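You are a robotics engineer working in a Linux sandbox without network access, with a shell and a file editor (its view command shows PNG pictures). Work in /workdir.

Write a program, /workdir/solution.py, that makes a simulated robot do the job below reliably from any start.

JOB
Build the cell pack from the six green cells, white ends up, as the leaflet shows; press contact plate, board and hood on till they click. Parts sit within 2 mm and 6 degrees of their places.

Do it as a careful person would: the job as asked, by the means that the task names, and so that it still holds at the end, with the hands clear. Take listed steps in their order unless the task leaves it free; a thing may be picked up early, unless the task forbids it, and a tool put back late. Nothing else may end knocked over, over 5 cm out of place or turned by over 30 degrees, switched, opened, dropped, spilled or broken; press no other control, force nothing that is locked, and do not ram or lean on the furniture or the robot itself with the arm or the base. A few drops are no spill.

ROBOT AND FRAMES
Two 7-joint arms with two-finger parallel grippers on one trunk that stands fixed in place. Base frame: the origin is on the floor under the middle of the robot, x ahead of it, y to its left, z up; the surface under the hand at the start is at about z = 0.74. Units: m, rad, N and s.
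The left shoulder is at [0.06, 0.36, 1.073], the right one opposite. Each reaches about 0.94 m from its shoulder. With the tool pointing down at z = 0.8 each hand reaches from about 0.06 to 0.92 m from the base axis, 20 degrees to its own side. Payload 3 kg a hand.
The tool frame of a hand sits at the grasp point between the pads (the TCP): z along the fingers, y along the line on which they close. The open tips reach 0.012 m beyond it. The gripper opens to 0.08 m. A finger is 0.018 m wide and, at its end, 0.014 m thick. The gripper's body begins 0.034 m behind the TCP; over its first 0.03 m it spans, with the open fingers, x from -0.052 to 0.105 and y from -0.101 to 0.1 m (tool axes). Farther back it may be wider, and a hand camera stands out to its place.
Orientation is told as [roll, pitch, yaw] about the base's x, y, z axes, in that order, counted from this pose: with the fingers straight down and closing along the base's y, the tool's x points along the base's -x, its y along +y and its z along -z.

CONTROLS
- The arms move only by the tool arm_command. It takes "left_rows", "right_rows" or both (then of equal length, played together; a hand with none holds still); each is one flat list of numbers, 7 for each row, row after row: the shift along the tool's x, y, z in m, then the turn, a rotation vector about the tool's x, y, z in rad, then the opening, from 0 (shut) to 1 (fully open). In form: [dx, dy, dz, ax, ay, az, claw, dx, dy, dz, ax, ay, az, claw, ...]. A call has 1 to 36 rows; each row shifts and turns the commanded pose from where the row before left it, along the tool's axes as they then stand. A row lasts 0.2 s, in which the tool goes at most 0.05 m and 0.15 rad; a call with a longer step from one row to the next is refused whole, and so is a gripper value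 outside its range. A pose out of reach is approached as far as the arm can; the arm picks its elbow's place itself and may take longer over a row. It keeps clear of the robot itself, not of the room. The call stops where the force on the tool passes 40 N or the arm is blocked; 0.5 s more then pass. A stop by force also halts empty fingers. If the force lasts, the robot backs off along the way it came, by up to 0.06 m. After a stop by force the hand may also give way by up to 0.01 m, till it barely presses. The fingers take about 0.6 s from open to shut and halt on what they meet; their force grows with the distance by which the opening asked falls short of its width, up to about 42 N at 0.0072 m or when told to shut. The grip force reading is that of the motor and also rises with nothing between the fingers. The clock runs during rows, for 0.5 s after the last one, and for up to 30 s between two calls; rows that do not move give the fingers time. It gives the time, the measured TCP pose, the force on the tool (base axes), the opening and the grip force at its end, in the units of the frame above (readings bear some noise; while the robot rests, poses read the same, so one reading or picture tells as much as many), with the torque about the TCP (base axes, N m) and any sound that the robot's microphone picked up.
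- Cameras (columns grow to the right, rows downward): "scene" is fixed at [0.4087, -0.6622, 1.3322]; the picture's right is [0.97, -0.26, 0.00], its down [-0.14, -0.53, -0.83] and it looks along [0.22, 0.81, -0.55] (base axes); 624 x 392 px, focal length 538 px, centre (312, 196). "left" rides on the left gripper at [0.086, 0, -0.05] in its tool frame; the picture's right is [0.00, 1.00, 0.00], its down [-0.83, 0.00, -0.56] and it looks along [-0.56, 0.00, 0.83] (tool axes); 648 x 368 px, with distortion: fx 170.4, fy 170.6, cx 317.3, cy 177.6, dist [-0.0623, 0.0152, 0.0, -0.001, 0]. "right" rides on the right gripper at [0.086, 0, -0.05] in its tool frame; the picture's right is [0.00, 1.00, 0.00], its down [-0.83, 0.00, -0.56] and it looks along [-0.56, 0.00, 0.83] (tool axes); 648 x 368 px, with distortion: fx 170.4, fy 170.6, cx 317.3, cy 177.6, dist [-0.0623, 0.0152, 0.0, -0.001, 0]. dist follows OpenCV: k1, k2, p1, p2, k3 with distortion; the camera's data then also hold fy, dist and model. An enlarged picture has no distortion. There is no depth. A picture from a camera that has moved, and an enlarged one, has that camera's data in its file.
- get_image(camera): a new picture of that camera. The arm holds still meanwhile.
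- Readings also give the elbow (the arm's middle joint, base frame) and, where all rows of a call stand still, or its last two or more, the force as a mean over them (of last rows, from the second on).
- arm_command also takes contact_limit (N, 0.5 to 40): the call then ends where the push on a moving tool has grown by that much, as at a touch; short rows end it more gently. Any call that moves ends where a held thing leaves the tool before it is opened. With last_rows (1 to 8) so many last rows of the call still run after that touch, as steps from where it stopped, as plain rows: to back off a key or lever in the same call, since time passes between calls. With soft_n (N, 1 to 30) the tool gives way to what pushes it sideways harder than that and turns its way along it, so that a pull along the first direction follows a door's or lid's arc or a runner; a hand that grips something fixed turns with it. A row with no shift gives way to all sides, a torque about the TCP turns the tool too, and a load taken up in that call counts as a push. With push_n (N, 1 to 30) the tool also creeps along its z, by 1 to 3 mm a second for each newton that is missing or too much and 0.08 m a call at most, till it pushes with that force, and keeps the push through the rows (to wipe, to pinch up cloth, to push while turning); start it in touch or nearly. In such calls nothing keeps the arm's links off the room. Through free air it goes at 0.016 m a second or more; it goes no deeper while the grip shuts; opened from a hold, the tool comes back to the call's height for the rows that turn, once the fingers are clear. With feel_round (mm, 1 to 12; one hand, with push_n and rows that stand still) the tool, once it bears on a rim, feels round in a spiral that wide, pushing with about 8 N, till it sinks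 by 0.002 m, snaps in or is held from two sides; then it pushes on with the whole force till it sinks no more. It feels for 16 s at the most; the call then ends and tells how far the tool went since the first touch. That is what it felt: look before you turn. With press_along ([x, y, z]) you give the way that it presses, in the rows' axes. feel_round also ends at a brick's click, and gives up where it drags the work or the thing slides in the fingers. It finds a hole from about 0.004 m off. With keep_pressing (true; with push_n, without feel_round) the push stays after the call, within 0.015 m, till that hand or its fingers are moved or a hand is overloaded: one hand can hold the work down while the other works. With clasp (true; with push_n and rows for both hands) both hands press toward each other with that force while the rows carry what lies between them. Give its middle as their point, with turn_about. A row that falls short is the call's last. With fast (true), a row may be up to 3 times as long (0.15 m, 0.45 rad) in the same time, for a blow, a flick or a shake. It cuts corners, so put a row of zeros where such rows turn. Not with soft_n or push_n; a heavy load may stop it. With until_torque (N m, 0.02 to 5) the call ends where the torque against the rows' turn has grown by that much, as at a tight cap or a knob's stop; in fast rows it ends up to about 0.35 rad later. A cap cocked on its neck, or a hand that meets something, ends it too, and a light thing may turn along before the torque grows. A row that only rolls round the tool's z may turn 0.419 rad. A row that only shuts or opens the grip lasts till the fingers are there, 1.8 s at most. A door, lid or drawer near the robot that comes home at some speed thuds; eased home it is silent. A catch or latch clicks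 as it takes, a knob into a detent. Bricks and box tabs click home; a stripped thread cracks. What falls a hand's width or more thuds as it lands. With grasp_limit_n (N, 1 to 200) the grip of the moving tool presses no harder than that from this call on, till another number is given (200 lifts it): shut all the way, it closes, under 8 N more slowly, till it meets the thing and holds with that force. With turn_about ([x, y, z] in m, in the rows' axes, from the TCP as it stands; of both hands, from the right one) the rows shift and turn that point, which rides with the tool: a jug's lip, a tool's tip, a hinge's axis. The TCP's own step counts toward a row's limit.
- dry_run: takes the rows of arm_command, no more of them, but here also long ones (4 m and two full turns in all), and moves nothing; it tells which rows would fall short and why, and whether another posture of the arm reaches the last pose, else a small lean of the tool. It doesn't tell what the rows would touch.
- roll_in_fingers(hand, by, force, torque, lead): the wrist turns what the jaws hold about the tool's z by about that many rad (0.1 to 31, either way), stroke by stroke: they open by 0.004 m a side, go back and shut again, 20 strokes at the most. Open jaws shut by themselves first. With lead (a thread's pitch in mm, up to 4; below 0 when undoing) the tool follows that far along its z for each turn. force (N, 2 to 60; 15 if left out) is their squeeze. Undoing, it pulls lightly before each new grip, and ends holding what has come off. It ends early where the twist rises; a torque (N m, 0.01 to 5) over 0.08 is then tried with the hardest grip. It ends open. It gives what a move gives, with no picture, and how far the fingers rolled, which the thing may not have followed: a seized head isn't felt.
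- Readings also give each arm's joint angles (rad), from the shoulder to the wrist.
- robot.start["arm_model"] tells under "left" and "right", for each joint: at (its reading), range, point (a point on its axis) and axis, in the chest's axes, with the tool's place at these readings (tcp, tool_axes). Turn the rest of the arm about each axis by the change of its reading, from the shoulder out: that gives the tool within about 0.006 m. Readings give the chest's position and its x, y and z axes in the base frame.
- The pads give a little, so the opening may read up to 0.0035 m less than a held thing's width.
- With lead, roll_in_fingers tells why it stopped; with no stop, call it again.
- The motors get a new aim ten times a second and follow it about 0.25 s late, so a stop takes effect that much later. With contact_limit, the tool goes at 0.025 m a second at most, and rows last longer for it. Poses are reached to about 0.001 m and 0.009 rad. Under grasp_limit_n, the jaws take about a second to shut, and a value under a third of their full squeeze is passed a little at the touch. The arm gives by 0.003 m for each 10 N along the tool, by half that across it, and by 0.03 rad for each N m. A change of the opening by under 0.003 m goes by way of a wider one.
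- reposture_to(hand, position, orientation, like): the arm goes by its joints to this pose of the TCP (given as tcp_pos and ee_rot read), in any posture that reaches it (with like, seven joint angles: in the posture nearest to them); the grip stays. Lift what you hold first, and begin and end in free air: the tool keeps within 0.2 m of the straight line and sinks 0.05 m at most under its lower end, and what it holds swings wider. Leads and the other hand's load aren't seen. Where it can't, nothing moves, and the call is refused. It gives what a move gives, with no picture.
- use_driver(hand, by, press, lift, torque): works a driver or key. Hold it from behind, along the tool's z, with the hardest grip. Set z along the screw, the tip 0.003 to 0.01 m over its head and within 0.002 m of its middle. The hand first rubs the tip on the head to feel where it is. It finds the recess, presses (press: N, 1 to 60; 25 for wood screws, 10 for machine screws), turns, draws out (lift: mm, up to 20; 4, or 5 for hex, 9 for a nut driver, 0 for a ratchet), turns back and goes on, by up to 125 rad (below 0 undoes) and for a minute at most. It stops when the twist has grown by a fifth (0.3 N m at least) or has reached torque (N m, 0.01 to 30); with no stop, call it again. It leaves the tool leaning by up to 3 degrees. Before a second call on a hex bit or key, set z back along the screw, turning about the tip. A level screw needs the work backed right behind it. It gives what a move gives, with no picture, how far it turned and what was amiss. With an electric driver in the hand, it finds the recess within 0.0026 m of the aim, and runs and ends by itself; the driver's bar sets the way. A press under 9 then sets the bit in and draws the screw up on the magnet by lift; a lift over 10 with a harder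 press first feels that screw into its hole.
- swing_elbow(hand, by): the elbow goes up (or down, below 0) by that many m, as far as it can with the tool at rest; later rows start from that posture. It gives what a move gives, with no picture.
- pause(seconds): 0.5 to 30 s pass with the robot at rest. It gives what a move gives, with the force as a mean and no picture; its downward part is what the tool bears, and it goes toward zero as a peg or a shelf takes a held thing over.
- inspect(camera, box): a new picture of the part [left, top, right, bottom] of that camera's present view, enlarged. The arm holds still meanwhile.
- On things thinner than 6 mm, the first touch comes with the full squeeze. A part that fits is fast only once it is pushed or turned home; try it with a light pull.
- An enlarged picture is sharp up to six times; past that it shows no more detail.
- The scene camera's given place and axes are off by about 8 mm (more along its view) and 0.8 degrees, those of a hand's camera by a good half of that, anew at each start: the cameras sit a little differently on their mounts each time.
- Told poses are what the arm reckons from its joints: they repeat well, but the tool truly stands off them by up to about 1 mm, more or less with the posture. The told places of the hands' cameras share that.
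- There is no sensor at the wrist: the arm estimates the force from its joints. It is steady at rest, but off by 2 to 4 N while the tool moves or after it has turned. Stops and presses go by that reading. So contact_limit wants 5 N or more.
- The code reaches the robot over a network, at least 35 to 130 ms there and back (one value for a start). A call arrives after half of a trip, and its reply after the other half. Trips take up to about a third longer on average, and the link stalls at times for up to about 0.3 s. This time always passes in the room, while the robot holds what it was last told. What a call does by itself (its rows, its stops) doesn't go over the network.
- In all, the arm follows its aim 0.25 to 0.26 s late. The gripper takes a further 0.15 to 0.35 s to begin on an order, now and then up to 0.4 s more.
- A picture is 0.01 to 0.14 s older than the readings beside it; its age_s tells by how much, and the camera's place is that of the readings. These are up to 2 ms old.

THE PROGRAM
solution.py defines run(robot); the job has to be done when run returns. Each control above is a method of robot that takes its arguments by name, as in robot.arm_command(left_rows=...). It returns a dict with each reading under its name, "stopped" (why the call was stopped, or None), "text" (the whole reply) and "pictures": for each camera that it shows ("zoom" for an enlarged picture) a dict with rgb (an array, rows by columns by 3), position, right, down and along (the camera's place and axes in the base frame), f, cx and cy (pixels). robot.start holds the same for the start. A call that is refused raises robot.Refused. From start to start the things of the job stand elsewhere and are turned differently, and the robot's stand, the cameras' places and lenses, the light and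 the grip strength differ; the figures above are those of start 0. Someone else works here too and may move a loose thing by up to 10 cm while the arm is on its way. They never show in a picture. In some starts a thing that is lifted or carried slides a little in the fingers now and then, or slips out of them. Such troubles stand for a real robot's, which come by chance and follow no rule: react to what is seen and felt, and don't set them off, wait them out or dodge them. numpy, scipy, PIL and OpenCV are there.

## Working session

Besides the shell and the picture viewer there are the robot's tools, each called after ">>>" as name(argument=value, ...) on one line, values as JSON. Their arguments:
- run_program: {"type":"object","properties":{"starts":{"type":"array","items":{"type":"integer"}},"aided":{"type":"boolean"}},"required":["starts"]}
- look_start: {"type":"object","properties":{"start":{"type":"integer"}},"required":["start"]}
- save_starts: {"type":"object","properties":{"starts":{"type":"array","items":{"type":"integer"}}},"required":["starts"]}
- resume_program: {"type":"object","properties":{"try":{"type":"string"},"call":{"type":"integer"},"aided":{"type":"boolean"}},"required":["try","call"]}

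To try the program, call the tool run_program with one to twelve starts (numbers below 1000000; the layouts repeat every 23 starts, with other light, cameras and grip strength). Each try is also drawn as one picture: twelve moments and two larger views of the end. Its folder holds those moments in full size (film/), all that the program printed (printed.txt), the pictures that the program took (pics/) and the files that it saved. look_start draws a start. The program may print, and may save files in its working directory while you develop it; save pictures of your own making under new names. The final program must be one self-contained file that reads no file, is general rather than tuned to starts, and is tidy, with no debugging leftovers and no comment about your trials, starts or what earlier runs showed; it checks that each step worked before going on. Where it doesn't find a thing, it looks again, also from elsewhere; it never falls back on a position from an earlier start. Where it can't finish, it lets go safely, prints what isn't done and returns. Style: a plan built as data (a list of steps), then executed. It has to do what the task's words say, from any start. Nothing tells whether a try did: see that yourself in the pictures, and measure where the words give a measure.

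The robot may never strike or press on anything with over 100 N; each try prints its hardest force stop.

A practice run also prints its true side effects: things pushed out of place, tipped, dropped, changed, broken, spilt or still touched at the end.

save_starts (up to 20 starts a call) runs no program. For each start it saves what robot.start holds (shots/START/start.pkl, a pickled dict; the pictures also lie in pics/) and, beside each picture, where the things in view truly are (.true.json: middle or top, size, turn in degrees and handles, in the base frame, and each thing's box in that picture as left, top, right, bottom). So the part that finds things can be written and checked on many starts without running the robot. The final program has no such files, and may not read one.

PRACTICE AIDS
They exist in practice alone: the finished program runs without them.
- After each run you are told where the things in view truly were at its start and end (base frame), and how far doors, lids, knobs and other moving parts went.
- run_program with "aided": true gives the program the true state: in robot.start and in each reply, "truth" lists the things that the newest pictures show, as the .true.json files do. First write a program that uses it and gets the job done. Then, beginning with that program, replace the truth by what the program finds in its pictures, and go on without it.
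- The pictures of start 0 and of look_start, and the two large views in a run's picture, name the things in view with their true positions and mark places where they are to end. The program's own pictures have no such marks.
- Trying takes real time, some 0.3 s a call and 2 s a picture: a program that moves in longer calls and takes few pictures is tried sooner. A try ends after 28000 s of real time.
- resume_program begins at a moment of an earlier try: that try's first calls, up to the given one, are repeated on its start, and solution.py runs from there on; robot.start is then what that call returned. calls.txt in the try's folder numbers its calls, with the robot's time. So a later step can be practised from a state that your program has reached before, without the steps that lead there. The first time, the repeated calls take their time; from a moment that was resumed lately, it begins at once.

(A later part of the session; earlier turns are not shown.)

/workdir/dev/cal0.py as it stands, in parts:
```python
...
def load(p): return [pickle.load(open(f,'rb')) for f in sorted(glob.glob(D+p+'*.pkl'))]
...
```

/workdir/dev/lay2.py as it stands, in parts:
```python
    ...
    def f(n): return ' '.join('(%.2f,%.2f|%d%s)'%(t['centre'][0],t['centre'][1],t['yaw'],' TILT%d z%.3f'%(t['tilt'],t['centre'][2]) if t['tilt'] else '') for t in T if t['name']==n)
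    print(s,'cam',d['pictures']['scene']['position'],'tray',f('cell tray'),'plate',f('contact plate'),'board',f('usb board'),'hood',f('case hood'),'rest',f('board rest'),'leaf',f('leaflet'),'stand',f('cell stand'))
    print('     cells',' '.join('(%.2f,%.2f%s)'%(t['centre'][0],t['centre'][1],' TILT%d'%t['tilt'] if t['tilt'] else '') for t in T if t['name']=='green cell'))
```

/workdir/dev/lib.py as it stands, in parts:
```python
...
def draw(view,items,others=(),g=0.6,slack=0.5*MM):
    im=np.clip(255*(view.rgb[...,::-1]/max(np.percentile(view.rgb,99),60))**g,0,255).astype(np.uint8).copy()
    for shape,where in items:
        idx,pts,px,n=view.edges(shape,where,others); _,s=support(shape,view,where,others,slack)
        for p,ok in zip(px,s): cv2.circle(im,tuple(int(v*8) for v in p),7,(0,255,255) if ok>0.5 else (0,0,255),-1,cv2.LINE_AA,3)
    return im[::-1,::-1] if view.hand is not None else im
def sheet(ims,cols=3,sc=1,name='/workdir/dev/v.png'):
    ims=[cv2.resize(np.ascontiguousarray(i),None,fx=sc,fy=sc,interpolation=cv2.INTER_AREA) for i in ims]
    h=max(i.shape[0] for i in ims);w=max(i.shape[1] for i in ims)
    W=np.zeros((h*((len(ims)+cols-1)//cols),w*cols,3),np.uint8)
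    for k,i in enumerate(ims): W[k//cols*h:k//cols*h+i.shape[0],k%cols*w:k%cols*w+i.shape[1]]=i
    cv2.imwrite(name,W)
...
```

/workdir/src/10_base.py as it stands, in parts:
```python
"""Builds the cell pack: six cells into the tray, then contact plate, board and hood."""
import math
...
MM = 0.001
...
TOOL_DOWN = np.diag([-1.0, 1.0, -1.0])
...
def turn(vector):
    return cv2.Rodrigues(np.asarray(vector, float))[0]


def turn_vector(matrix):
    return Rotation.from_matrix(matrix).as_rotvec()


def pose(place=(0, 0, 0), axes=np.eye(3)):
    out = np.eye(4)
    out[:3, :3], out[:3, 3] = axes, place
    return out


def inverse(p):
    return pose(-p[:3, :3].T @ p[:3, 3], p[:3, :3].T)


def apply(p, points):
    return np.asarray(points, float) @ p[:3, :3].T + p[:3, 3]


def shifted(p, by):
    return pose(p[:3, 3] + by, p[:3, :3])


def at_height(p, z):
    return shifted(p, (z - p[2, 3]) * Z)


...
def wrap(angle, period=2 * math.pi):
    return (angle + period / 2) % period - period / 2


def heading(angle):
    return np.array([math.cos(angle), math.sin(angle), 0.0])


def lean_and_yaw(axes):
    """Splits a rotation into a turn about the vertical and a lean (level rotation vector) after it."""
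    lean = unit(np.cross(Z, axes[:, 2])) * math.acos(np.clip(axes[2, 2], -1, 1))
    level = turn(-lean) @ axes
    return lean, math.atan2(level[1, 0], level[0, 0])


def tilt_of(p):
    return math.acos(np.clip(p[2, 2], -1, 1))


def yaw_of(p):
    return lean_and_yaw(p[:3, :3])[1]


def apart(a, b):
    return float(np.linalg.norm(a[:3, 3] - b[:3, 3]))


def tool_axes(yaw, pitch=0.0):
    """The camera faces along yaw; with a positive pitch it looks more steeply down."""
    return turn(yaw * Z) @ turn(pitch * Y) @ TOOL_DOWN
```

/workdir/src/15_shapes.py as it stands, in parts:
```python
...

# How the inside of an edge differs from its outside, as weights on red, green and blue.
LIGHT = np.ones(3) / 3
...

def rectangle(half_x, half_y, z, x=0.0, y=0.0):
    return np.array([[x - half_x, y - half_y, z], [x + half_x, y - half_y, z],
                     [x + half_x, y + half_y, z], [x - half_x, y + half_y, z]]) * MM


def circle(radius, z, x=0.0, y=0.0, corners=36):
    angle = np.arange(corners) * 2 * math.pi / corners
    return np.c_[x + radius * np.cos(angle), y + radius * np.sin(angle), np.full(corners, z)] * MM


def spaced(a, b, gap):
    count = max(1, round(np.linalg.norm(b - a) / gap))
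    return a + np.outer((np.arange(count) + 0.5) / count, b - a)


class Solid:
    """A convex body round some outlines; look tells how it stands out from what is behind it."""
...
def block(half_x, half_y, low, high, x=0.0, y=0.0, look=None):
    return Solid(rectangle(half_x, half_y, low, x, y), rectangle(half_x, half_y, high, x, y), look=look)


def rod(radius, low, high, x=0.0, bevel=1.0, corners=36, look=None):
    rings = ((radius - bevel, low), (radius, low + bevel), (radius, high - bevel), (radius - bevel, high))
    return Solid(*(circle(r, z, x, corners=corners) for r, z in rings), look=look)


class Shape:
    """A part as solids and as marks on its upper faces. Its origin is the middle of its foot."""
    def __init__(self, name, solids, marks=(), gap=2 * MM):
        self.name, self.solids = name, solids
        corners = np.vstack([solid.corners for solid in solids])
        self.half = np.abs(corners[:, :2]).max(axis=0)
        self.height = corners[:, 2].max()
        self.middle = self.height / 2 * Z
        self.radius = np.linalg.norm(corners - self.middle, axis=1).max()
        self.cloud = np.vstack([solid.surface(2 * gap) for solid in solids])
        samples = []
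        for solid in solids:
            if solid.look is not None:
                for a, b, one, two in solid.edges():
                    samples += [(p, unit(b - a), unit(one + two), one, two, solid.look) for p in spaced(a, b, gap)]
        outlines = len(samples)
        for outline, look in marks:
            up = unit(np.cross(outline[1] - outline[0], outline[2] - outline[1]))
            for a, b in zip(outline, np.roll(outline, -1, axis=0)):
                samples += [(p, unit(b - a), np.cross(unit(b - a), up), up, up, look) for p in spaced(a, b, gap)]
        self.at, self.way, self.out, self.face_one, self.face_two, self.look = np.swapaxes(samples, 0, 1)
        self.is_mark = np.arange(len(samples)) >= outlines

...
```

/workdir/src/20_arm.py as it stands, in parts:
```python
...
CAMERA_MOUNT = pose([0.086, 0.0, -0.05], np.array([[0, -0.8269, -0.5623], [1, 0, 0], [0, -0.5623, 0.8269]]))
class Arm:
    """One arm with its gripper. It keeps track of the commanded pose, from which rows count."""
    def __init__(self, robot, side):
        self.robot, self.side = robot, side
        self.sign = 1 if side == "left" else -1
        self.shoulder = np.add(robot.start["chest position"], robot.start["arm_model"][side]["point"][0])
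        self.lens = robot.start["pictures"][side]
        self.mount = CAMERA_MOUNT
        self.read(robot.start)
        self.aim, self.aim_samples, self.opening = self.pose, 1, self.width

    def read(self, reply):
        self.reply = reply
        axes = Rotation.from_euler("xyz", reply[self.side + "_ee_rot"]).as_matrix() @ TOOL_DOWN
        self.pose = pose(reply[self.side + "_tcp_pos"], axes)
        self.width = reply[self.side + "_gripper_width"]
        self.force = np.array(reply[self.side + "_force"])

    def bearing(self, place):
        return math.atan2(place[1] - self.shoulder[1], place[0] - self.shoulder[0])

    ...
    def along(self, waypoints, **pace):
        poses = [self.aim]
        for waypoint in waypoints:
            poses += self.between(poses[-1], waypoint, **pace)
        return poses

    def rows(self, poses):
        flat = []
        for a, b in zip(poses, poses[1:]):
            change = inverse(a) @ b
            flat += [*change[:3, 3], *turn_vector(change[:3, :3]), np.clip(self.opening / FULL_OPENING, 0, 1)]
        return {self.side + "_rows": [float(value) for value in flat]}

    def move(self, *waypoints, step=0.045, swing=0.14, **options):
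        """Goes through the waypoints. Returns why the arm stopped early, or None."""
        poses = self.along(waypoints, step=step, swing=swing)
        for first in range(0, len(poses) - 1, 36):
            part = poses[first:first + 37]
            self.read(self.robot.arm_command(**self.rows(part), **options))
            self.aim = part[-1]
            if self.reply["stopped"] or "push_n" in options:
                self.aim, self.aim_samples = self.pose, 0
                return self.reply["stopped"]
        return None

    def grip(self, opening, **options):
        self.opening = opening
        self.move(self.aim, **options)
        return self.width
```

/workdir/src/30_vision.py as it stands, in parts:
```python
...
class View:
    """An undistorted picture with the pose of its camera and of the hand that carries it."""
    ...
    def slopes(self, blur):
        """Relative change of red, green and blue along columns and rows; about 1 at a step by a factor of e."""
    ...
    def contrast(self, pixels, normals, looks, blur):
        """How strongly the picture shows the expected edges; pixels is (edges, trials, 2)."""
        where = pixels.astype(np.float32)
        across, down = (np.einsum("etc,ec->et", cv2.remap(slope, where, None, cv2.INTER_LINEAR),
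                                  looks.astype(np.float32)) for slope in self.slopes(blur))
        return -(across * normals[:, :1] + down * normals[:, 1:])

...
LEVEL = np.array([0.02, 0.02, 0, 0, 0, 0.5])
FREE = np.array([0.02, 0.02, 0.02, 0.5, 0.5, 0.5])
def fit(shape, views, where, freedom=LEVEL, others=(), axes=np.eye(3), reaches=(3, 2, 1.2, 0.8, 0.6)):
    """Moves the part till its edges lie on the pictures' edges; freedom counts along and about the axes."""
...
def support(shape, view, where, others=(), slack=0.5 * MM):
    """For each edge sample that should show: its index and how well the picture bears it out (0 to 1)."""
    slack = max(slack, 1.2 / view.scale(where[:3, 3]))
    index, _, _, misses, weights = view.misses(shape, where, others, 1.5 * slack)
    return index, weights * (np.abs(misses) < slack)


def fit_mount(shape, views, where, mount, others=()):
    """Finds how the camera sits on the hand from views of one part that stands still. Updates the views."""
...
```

View /workdir/dev/v.png

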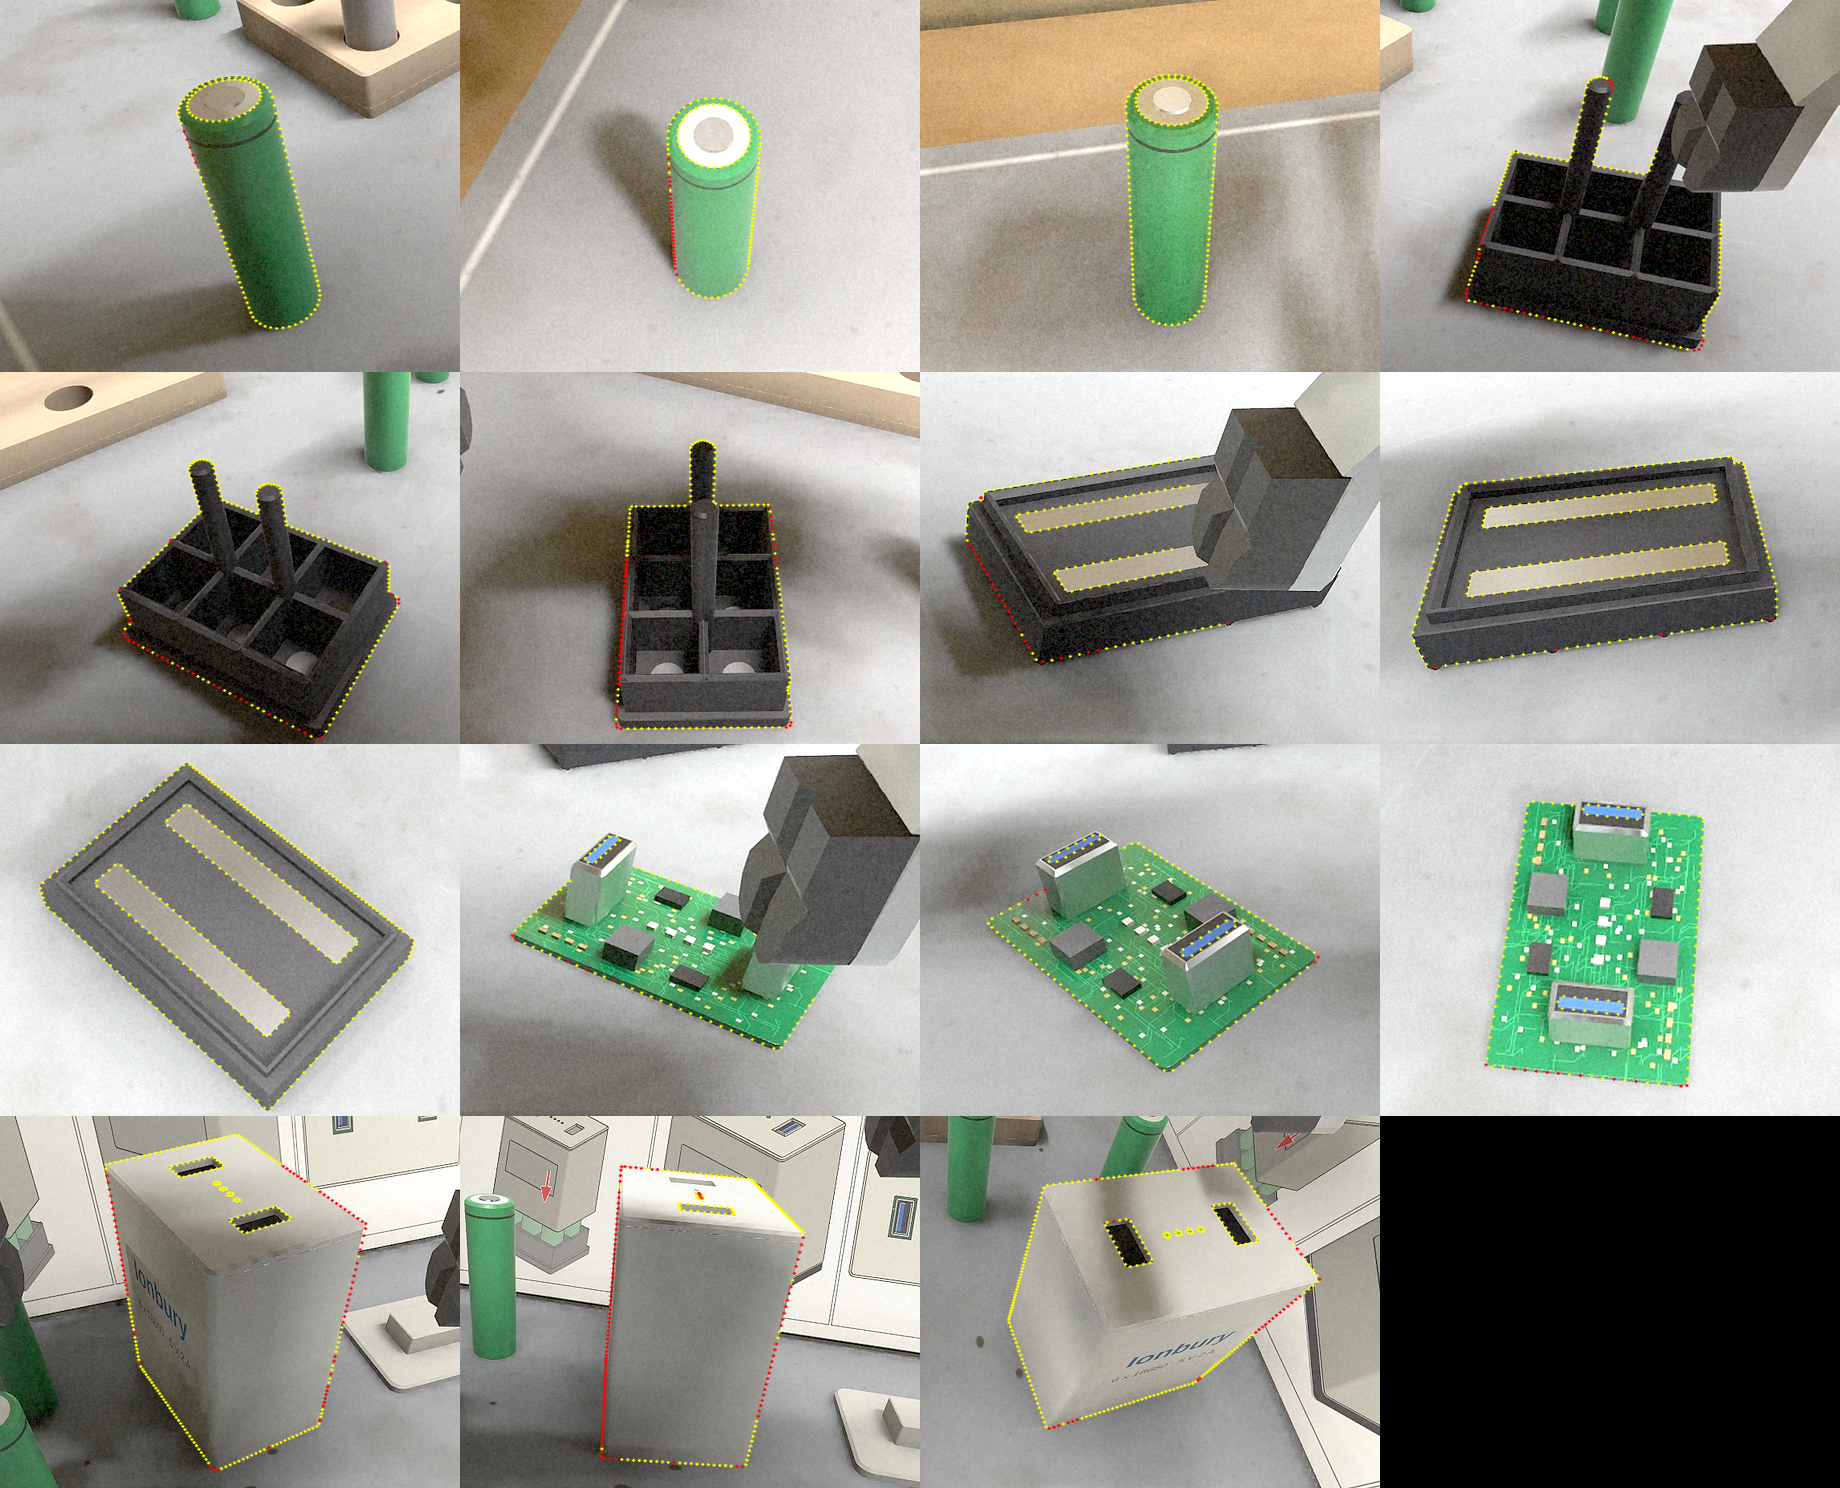

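```bash
cd /workdir
python3 - <<'E'
import re
p='/workdir/src/15_shapes.py';s=open(p).read()
a=s.index('# How the inside');b=s.index('def rectangle')
s=s[:a]+'''# How the inside of an edge differs from its outside: weights on red, green and blue,
# and 1 in the last place where the opposite difference will do as well.
LIGHT = np.array([0.33, 0.34, 0.33, 0])
DARK = -LIGHT
LIGHT_OR_DARK = np.array([0.33, 0.34, 0.33, 1])
GREEN = np.array([-0.65, 1.0, -0.35, 0])
BLUE = np.array([-0.8, -0.2, 1.0, 0])
RED = np.array([1.0, -0.8, -0.2, 0])
TAN = np.array([1.0, 0.0, -1.0, 0])


'''+s[b:]
s=s.replace('''def spaced(''','''def rounded(half_x, half_y, z, radius):
    ring = circle(radius, z, corners=12) @ turn(math.pi / 12 * Z)
    return ring + np.sign(ring) * [half_x - 0.966 * radius, half_y - 0.966 * radius, 0] * MM


def spaced(''')
s=s.replace("= np.swapaxes(samples, 0, 1)","= map(np.array, zip(*samples))")
s+='''

PITCH = 21.4
BOTH = (-1, 1)

CELL = Shape("cell", [rod(9.1, 0, 64.9, look=GREEN)], [(circle(7.1, 64.9), -GREEN)])
TRAY = Shape("tray", [
    Solid(rounded(35.8, 25.1, 0, 2), rounded(35.8, 25.1, 4, 2), look=DARK),
    Solid(rectangle(33.3, 22.6, 4), rectangle(33.3, 22.6, 22), rectangle(32.3, 21.6, 23.2), look=DARK),
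    *(rod(3.15, 20, 63, x=s * PITCH / 2, corners=16, look=DARK) for s in BOTH)])
PLATE = Shape("contact plate", [
    block(33.3, 22.6, 1, 9.8, look=DARK),
    *(block(1, 21, 9.8, 12.6, x=s * 29.8, look=DARK) for s in BOTH),
    *(block(30.8, 1, 9.8, 12.6, y=s * 20, look=DARK) for s in BOTH)],
    [(rectangle(25.1, 3.6, 10, y=s * PITCH / 2), LIGHT) for s in BOTH])
BOARD = Shape("board", [
    block(27.85, 17.85, 0.2, 1.4, look=GREEN), *(block(3.5, 7.2, 1.4, 12.8, x=s * 19) for s in BOTH)],
    [(rectangle(1.15, 5.75, 12.9, x=s * 19.75), BLUE) for s in BOTH])
HOOD = Shape("hood", [
    Solid(rounded(35.8, 25.1, 0, 2), rounded(35.8, 25.1, 80.3, 2), rounded(35.3, 24.6, 80.8, 2), look=LIGHT_OR_DARK)],
    [(rectangle(4.15, 7.85, 80.8, x=s * 19), DARK) for s in BOTH]
    + [(circle(1, 80.8, x=x, corners=6), BLUE) for x in (-6, -2, 2, 6)])


@dataclass(eq=False)
class Thing:
    shape: Shape
    pose: np.ndarray
'''
open(p,'w').write(s)
p='/workdir/src/30_vision.py';s=open(p).read()
s=s.replace('''                                  looks.astype(np.float32)) for slope in self.slopes(blur))
        return -(across * normals[:, :1] + down * normals[:, 1:])''','''                                  looks[:, :3].astype(np.float32)) for slope in self.slopes(blur))
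        step = -(across * normals[:, :1] + down * normals[:, 1:])
        return np.where(looks[:, 3:] > 0, np.abs(step), step)''')
open(p,'w').write(s)
p='/workdir/src/20_arm.py';s=open(p).read()
a=s.index('    def move(')
s=s[:a]+'''    def move(self, *waypoints, step=0.045, swing=0.14, **options):
        """Goes through the waypoints. Returns why the arm stopped early, or None."""
        poses = self.along(waypoints, step=step, swing=swing)
        for first in range(0, len(poses) - 1, 36):
            part = poses[first:first + 37]
            self.read(self.robot.arm_command(**self.rows(part), **options))
            self.aim = part[-1]
            stopped = self.reply["stopped"]
            if not stopped and "push_n" not in options and not close(self.aim, self.pose, 4 * MM, 0.03):
                stopped = "the arm fell short"
            if stopped or "push_n" in options:
                self.aim = self.pose
                return stopped
        return None

    def settle(self, goal, within=0.35 * MM):
        """Goes to a pose in free air and corrects what is left of the error."""
        self.move(goal, goal)
        for _ in range(4):
            if close(shifted(goal, (self.pose[2, 3] - goal[2, 3]) * 0.6 * Z), self.pose, within, 0.006):
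                return
            error = inverse(self.aim) @ self.pose
            self.aim = self.aim @ pose(0.8 * error[:3, 3], turn(0.6 * turn_vector(error[:3, :3])))
            self.move(shifted(goal, 2 * MM * Z), goal, goal)

    def grip(self, opening, **options):
        self.opening = opening
        self.move(self.aim, **options)
        return self.width

    def look(self, points=None):
        """A picture enlarged on these points, or of the camera's whole field."""
        limits = np.array(self.lens["rgb"].shape[1::-1])
        box = np.r_[0, 0, limits]
        if points is not None:
            local = apply(inverse(self.pose @ self.mount), points)
            flat = np.clip(local[:, :2] / np.maximum(local[:, 2:], 0.01), -2.2, 2.2)
            square = (flat ** 2).sum(axis=1, keepdims=True)
            k1, k2 = self.lens["dist"][:2]
            pixels = flat * (1 + k1 * square + k2 * square ** 2) * self.lens["f"] + [self.lens["cx"], self.lens["cy"]]
            half = np.minimum(np.maximum(np.ptp(pixels, axis=0) / 2, limits / 12), limits / 2)
            middle = np.clip((pixels.min(axis=0) + pixels.max(axis=0)) / 2, half, limits - half)
            box = np.r_[middle - half, middle + half]
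        picture = self.robot.inspect(camera=self.side, box=[round(float(v)) for v in box])["pictures"]["zoom"]
        return View(picture, self.pose @ self.mount, self.pose, self.width)
'''
s=s.replace("self.aim, self.aim_samples, self.opening = self.pose, 1, self.width","self.aim, self.opening = self.pose, self.width")
open(p,'w').write(s)
p='/workdir/src/10_base.py';s=open(p).read()
s=s.replace('''def tool_axes''','''def close(a, b, distance, angle):
    return apart(a, b) < distance and np.linalg.norm(turn_vector(a[:3, :3].T @ b[:3, :3])) < angle


def tool_axes''')
open(p,'w').write(s)
E
cat > dev/spy.py <<'E'


# ---- development hooks
import pickle, time
np.set_printoptions(precision=4,suppress=True,linewidth=200)
def ps(p): return '[%.1f %.1f %.1f] yaw %.1f tilt %.1f'%(*(p[:3,3]*1000),np.degrees(yaw_of(p)),np.degrees(tilt_of(p)))
LOG=open('log.txt','w')
def log(*a): print(*a,file=LOG,flush=True)
class Spy:
    def __init__(s,r): s.r=r; s.start=r.start; s.Refused=r.Refused; s.n=0; s.truth=None
    def __getattr__(s,name):
        def call(**kw):
            s.n+=1; rep=getattr(s.r,name)(**kw); s.truth=rep.get('truth')
            if name=='arm_command':
                h='left' if 'left_rows' in kw else 'right'
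                extra=[l for l in rep['text'].split('\n') if not l.startswith(('left_','right_','chest','time','left joints','right joints'))]
                log('  #%d %.1f %s n%d'%(s.n,rep['time'],h[0],len(kw[h+'_rows'])//7),np.round(np.array(rep[h+'_tcp_pos'])*1000,1),rep[h+'_ee_rot'],'F',rep[h+'_force'],'w',rep[h+'_gripper_width'],rep[h+'_grip_force'],{k:v for k,v in kw.items() if 'rows' not in k} or '',' | '.join(extra))
            elif name=='dry_run': log('  #%d dry'%s.n,rep['text'][:200])
            return rep
        return call
_look=Arm.look
def _spy_look(self,*a,**k):
    v=_look(self,*a,**k); v.n=self.robot.n
    pickle.dump(dict(png=cv2.imencode('.png',v.rgb.astype(np.uint8))[1],f=v.f,cx=v.centre[0],cy=v.centre[1],hand=v.hand,camera=v.camera,width=self.width,side=self.side,truth=self.robot.truth),open('v%04d.pkl'%v.n,'wb'))
    log('  #%d look f=%d'%(v.n,v.f))
    return v
Arm.look=_spy_look
E
cat >> dev/lib.py <<'E'
def rundir(r): return glob.glob('/workdir/runs/%03d_*'%int(r))[0]
def loadview(r,n):
    d=pickle.load(open(rundir(r)+'/v%04d.pkl'%int(n),'rb'));d['rgb']=cv2.imdecode(d['png'],1)
    v=View(d,d['camera'],d['hand'],d['width']);v.n=int(n);v.truth=d['truth'];v.side=d['side'];return v
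def viewnums(r): return sorted(int(f[-8:-4]) for f in glob.glob(rundir(r)+'/v[0-9]*.pkl'))
def label(im,t): im=np.ascontiguousarray(im);cv2.putText(im,str(t),(3,16),0,0.55,(0,255,255),1);return im
E
cat > dev/show.py <<'E'
# show.py run cols scale n n n ...
exec(open('/workdir/dev/lib.py').read())
r=sys.argv[1]; ns=sys.argv[4:] or viewnums(r)
sheet([label(draw(loadview(r,n),[]),n) for n in ns],int(sys.argv[2]),float(sys.argv[3]))
E
cat > dev/exp.sh <<'E'
#!/bin/bash
cd /workdir; cat src/[0-9]*.py dev/spy.py dev/$1 > solution.py
E
cat > dev/e2.py <<'E'
def run(robot):
    robot=Spy(robot)
    A={h:Arm(robot,h) for h in ('left','right')}; L,Rr=A['left'],A['right']
    SH={'cell tray':TRAY,'green cell':CELL,'contact plate':PLATE,'usb board':BOARD,'case hood':HOOD}
    things=[Thing(SH[t['name']],pose([*t['centre'][:2],0.7405],turn(np.radians(t['yaw'])*Z))) for t in robot.start['truth'] if t['name'] in SH]
    get=lambda s:[t for t in things if t.shape is s]
    tray=get(TRAY)[0]
    def box(sh,p,m=8*MM): return apply(p,[[x*(sh.half[0]+m),y*(sh.half[1]+m),z] for x in BOTH for y in BOTH for z in(0,sh.height)])
    def travel(a,G,z=0.9): return a.move(at_height(a.aim,max(z,a.aim[2,3])),at_height(G,max(z,G[2,3])),G,G)
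    def park(a): travel(a,pose([0.36,0.38*a.sign,1.0],tool_axes(0)))
    def cal(a,t):
        V=[];T=apply(t.pose,t.shape.middle)
        for yaw,d,hh,pitch,side in [(-80,.08,.16,0,0),(-40,.14,.13,0,20),(-10,.03,.19,20,0),(20,.1,.22,0,0),(40,.12,.12,-15,-20),(75,.08,.16,0,0)]:
            y=np.radians(yaw)+a.bearing(T); R=tool_axes(y+np.radians(side),np.radians(pitch))
            G=pose(T-d*heading(y)+hh*Z-R@CAMERA_MOUNT[:3,3],R);G=at_height(G,max(G[2,3],0.85));travel(a,G,0.86);V.append(a.look(box(t.shape,t.pose,12*MM)))
        m=pose(CAMERA_MOUNT[:3,3]+M0[a.side][:3],turn(M0[a.side][3:])@CAMERA_MOUNT[:3,:3])
        t.pose,a.mount=fit_mount(t.shape,V,t.pose,m); log('cal',ps(t.pose),a.mount[:3,3]-CAMERA_MOUNT[:3,3])
    M0={'left':[-0.0033,0.0035,-0.0035,-0.0135,0.003,0.003],'right':[-0.001,0.0007,0.0042,0.004,0.001,-0.002]}
    def refine(a,t,free=LEVEL):
        v=a.look(box(t.shape,t.pose));o=[q for q in things if q is not t and apart(q.pose,t.pose)<.15]
        t.pose=fit(t.shape,[v],t.pose,free,o);log('see',t.shape.name,ps(t.pose),support(t.shape,v,t.pose,o)[1].mean().round(2))
    def pick(a,t,z,yawrel,op):
        y=a.bearing(t.pose[:3,3]);y=y if t.shape is CELL else y+wrap(yaw_of(t.pose)+yawrel-y,np.pi)
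        a.opening=op;travel(a,pose([*t.pose[:2,3],0.85],tool_axes(y)),0.87)
        y0=yaw_of(t.pose);refine(a,t)
        if t.shape is not CELL: y+=yaw_of(t.pose)-y0
        G=pose(t.pose[:3,3]+z*Z,tool_axes(y));a.settle(shifted(G,0.025*Z),0.6*MM);a.move(G,step=0.015)
        a.grip(0);rel=inverse(a.pose)@t.pose;rel[1,3]=0
        a.move(shifted(G,0.02*Z),step=0.01)
        return rel
    def inhand(a,t,rel):
        W=a.pose@rel;v=a.look(box(t.shape,W));W=fit(t.shape,[v],W,np.array([.01,.0005,.01,.003,.2,.01]),axes=a.pose[:3,:3]);t.pose=W
        r2=inverse(a.pose)@W;log('held',ps(pose(axes=TOOL_DOWN)@rel),'->',ps(pose(axes=TOOL_DOWN)@r2),support(t.shape,v,W)[1].mean().round(2));return r2
    park(Rr);cal(L,tray)
    rel=pick(L,tray,0.05,np.pi/2,0.05);goal=pose([.42,0,.7405],turn(np.radians(-90)*Z))
    if abs(wrap(L.lean_and_yaw(goal@inverse(rel))[1]+np.pi/2))>1.6: goal=goal@pose(axes=turn(np.pi*Z))
    G=goal@inverse(rel);travel(L,shifted(G,0.01*Z));rel=inhand(L,tray,rel);L.move(shifted(G,-0.003*Z),contact_limit=6);tray.pose=at_height(L.pose@rel,.7405);L.grip(0.05);L.move(at_height(L.aim,.87));refine(L,tray)
    def put(a,t,rel,seat,base,z0,z1,op):
        def goal():
            g=base.pose@pose(seat)
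            if t.shape is CELL: g=pose(g[:3,3],turn((yaw_of(pose(axes=tool_axes(-0.3))@rel))*Z))
            else: g=min((g,g@pose(axes=turn(np.pi*Z))),key=lambda g:abs(a.lean_and_yaw(g@inverse(rel))[1]+a.sign*0.8))
            return pose(g[:3,3],turn(yaw_of(g)*Z))@inverse(rel)
        G=goal();travel(a,shifted(G,(0.84-apply(base.pose,seat)[2])*Z+(0 if t.shape is CELL else -0.04)*G[:3,0]),0.91)
        rel=inhand(a,t,rel);refine(a,base);G=goal()
        a.move(at_height(G,a.aim[2,3]));a.settle(shifted(G,z0*Z))
        s=a.move(shifted(G,z1*Z),contact_limit=7);log('DOWN',(a.pose[:3,3]-G[:3,3])*1000)
        if t.shape is not CELL:
            a.move(*[a.aim]*10,push_n=20);log('PUSH',(a.pose[:3,3]-G[:3,3])*1000)
            a.move(*[a.aim]*6,push_n=3);log('EASE',(a.pose[:3,3]-G[:3,3])*1000)
        t.pose=G@rel;a.grip(op);a.move(at_height(a.aim,0.86),step=0.02)
        if t.shape is not CELL:
            a.grip(0);P=pose(apply(t.pose,[0,0,t.shape.height+0.016]),a.aim[:3,:3]);a.move(P);a.move(shifted(P,-0.03*Z),contact_limit=6)
            a.move(*[a.aim]*10,push_n=30);a.move(*[a.aim]*6,push_n=3);a.move(at_height(a.aim,0.86));a.grip(0.08)
        refine(a,base);refine(a,t,FREE);log('REL',ps(inverse(base.pose)@t.pose))
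    sg=1 if tray.pose[0,1]>0 else -1
    for c,(x,y) in zip(get(CELL),[(i,j*sg) for j in(.5,-.5) for i in(-1,0,1)]):
        rel=pick(L,c,0.066,0,0.036);put(L,c,rel,[x*PITCH*MM,y*PITCH*MM,.0043],tray,0.025,0.0125,0.03)
    park(L);plate,board,hood=get(PLATE)[0],get(BOARD)[0],get(HOOD)[0];cal(Rr,board)
    rel=pick(Rr,plate,0.0135,0,0.06);put(Rr,plate,rel,[0,0,.062],tray,0.012,-0.004,0.06)
    rel=pick(Rr,board,0.0155,np.pi/2,0.06);put(Rr,board,rel,[0,0,.010],plate,0.007,-0.004,0.052)
    park(Rr)
    rel=pick(L,hood,0.072,0,0.066);put(L,hood,rel,[0,0,.004],tray,0.08,-0.004,0.066)
    print(' '*3000)
E
dev/exp.sh e2.py
```

```text
(no output)
```

>>> run_program(starts=[2], aided=true)

```text
start 2: the program ran to its end; ended at 298 s after 246 calls; force stops 1, the hardest at 40 N; side effects: none; picture: runs/008_start2/film.png
truly, at the start (base frame, m): cell tray middle [0.543, 0.217, 0.772], turned 23.0 degrees; green cell middle [0.581, 0.133, 0.773], turned -2.0 degrees; green cell middle [0.707, 0.112, 0.773], turned -100.0 degrees; green cell middle [0.779, 0.109, 0.773], turned -153.0 degrees; green cell middle [0.786, 0.341, 0.773], turned 156.0 degrees; green cell middle [0.623, 0.405, 0.773], turned -116.0 degrees; green cell middle [0.617, 0.07, 0.773], turned 139.0 degrees; contact plate middle [0.691, -0.18, 0.746], turned 77.0 degrees; usb board middle [0.607, -0.12, 0.746], turned -156.0 degrees; case hood middle [0.759, 0.031, 0.78], turned -170.0 degrees; dead cell middle [0.686, 0.322, 0.778], turned -90.0 degrees; board rest middle [0.76, -0.075, 0.747], turned -90.0 degrees; cell stand middle [0.71, 0.25, 0.749], turned -90.0 degrees; dead cell middle [0.734, 0.226, 0.778], turned -90.0 degrees; leaflet middle [0.929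, 0.06, 0.873], turned -90.0 degrees; battery cover middle [0.7, -0.436, 0.755], turned -90.0 degrees
truly, at the end (base frame, m): cell tray middle [0.429, 0.003, 0.772], turned -89.0 degrees; green cell middle [0.439, 0.024, 0.779], turned 12.0 degrees; green cell middle [0.707, 0.112, 0.773], turned -99.0 degrees; green cell middle [0.418, 0.023, 0.779], turned 141.0 degrees; green cell middle [0.418, 0.002, 0.779], turned -140.0 degrees; green cell middle [0.419, -0.019, 0.779], turned 148.0 degrees; contact plate middle [0.562, 0.02, 0.747], turned 102.0 degrees; usb board middle [0.428, 0.004, 0.818], turned -97.0 degrees; case hood middle [0.429, 0.003, 0.786], turned 91.0 degrees; board rest middle [0.76, -0.075, 0.747], turned -90.0 degrees; dead cell middle [0.734, 0.226, 0.778], turned -90.0 degrees; cell stand middle [0.71, 0.25, 0.749], turned -90.0 degrees; battery cover middle [0.7, -0.436, 0.755], turned -90.0 degrees; dead cell middle [0.686, 0.322, 0.778], turned -90.0 degrees; circuit board middle [0.7, -0.52, 0.755], turned -90.0 degrees; wide parts rest middle [0.7, -0.52, 0.746], turned -90.0 degrees
```

```bash
cd /workdir/runs/008_start2; grep -v '^  #' log.txt | cut -c1-150 | head -70
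```

```text
cal [543.3 216.6 741.0] yaw 23.2 tilt 0.0 [-0.0032  0.0029 -0.0038]
see tray [543.4 216.6 741.0] yaw 23.2 tilt 0.0 0.86
held [-0.3 0.0 -50.3] yaw 90.2 tilt 0.0 -> [-0.5 -0.2 -50.2] yaw 90.1 tilt 0.2 0.74
see tray [420.0 0.2 740.5] yaw -90.0 tilt 0.1 0.87
see cell [580.5 133.0 740.5] yaw 1.1 tilt 0.0 0.99
held [-0.6 0.0 -66.6] yaw 24.4 tilt 0.2 -> [-0.1 0.0 -66.9] yaw 24.5 tilt 0.8 0.48
see tray [419.8 -0.3 740.5] yaw -89.8 tilt 0.1 0.98
DOWN [ 0.4163 -0.3692 12.5502]
see tray [419.7 -0.3 740.5] yaw -89.2 tilt 0.1 0.96
see cell [430.0 22.3 745.7] yaw 9.3 tilt 0.7 0.94
REL [-22.5 10.6 5.2] yaw 98.5 tilt 0.8
see cell [707.3 112.6 740.5] yaw -102.3 tilt 0.0 0.98
held [-0.2 0.0 -66.0] yaw -81.5 tilt 0.1 -> [-0.6 -0.3 -71.4] yaw -81.5 tilt 1.7 0.77
see tray [419.7 -0.3 740.5] yaw -89.2 tilt 0.1 nan
DOWN [-0.3881 -0.4441 12.6495]
see tray [419.5 -0.0 740.5] yaw -89.2 tilt 0.1 0.96
see cell [430.4 -0.1 744.8] yaw -98.7 tilt 0.0 0.01
REL [0.3 10.9 4.3] yaw -9.5 tilt 0.1
see cell [779.0 108.6 740.5] yaw -156.5 tilt 0.0 0.96
held [-0.3 0.0 -65.3] yaw -137.3 tilt 0.1 -> [0.2 -0.1 -66.5] yaw -137.3 tilt 0.5 0.51
see tray [419.5 -0.1 740.5] yaw -89.1 tilt 0.1 0.7
DOWN [ 0.1269 -0.0984 12.4047]
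see tray [419.5 -0.0 740.5] yaw -89.3 tilt 0.1 0.71
see cell [430.7 -21.4 745.6] yaw -157.4 tilt 0.1 0.89
REL [21.5 10.9 5.1] yaw -68.1 tilt 0.0
see cell [785.6 341.3 740.5] yaw 154.8 tilt 0.0 0.93
held [-0.1 0.0 -65.8] yaw 156.2 tilt 0.3 -> [0.8 -0.2 -66.9] yaw 156.2 tilt 0.4 0.41
see tray [419.3 0.1 740.5] yaw -89.5 tilt 0.1 0.93
DOWN [ 0.2418  0.0757 12.3171]
see tray [419.4 0.1 740.5] yaw -89.1 tilt 0.1 0.91
see cell [410.3 21.1 744.8] yaw 141.3 tilt 0.9 0.87
REL [-21.2 -8.7 4.3] yaw -129.6 tilt 1.0
see cell [623.2 404.9 740.5] yaw -117.2 tilt 0.0 0.98
held [-0.1 0.0 -66.5] yaw -121.8 tilt 0.1 -> [1.1 -0.4 -67.7] yaw -121.7 tilt 0.4 0.41
see tray [419.3 0.2 740.5] yaw -89.0 tilt 0.1 0.97
DOWN [ 0.1807  0.3012 12.2688]
see tray [418.1 0.6 740.5] yaw -89.4 tilt 0.1 0.93
see cell [404.5 1.5 746.9] yaw -146.2 tilt 1.8 0.91
REL [-1.1 -13.6 6.4] yaw -56.8 tilt 1.8
see cell [617.0 70.8 740.5] yaw 142.3 tilt 0.0 0.98
held [0.1 0.0 -65.7] yaw 170.0 tilt 0.2 -> [0.9 -0.5 -66.5] yaw 170.0 tilt 0.5 0.36
see tray [418.4 0.5 740.5] yaw -89.4 tilt 0.1 0.83
DOWN [-0.0195  0.2465 12.1574]
see tray [418.5 1.7 740.5] yaw -90.2 tilt 0.1 0.8
see cell [407.1 -19.0 745.9] yaw 152.0 tilt 0.4 0.85
REL [20.8 -11.4 5.3] yaw -117.7 tilt 0.5
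cal [606.6 -119.9 739.8] yaw -155.7 tilt 0.1 [-0.0014 -0.0003  0.0045]
see contact plate [690.8 -180.0 740.5] yaw 76.9 tilt 0.0 0.99
held [0.3 0.0 -13.2] yaw 0.0 tilt 0.3 -> [-0.6 -0.1 -10.2] yaw 0.1 tilt 1.0 0.05
see tray [417.6 3.0 740.5] yaw -89.9 tilt 0.1 0.97
DOWN [ 0.6231  0.5495 10.715 ]
PUSH [ 0.9231  1.5495 10.415 ]
EASE [ 0.3231  0.5495 10.815 ]
see tray [416.5 2.7 740.5] yaw -88.8 tilt 0.1 0.35
see contact plate [416.0 1.9 806.9] yaw 88.3 tilt 13.3 0.17
REL [0.9 -0.6 66.4] yaw 177.1 tilt 13.4
see board [606.5 -119.9 739.8] yaw -155.8 tilt 0.1 0.98
held [0.1 0.0 -14.7] yaw -90.1 tilt 0.1 -> [0.9 -0.3 -14.7] yaw -90.1 tilt 1.7 0.6
see contact plate [416.1 3.0 806.9] yaw 87.4 tilt 13.3 0.13
DOWN [ 0.388   0.1328 -4.4504]
PUSH [ 1.588   1.3328 -5.6504]
EASE [ 0.288   0.3328 -5.6504]
see contact plate [415.2 2.9 806.9] yaw 85.0 tilt 13.3 0.16
see board [424.7 1.2 812.0] yaw -88.0 tilt 1.7 0.36
REL [0.2 -8.7 6.5] yaw -172.9 tilt 11.9
see hood [759.4 30.8 740.5] yaw -170.1 tilt 0.0 0.96
held [-0.4 0.0 -72.0] yaw -179.8 tilt 0.2 -> [-0.0 -0.1 -72.7] yaw -179.9 tilt 0.4 0.96
see tray [417.2 2.8 740.5] yaw -88.0 tilt 0.1 0.62
DOWN [ 0.0379  0.3424 66.55  ]
PUSH [ 1.4379 -0.8576 65.95  ]
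```

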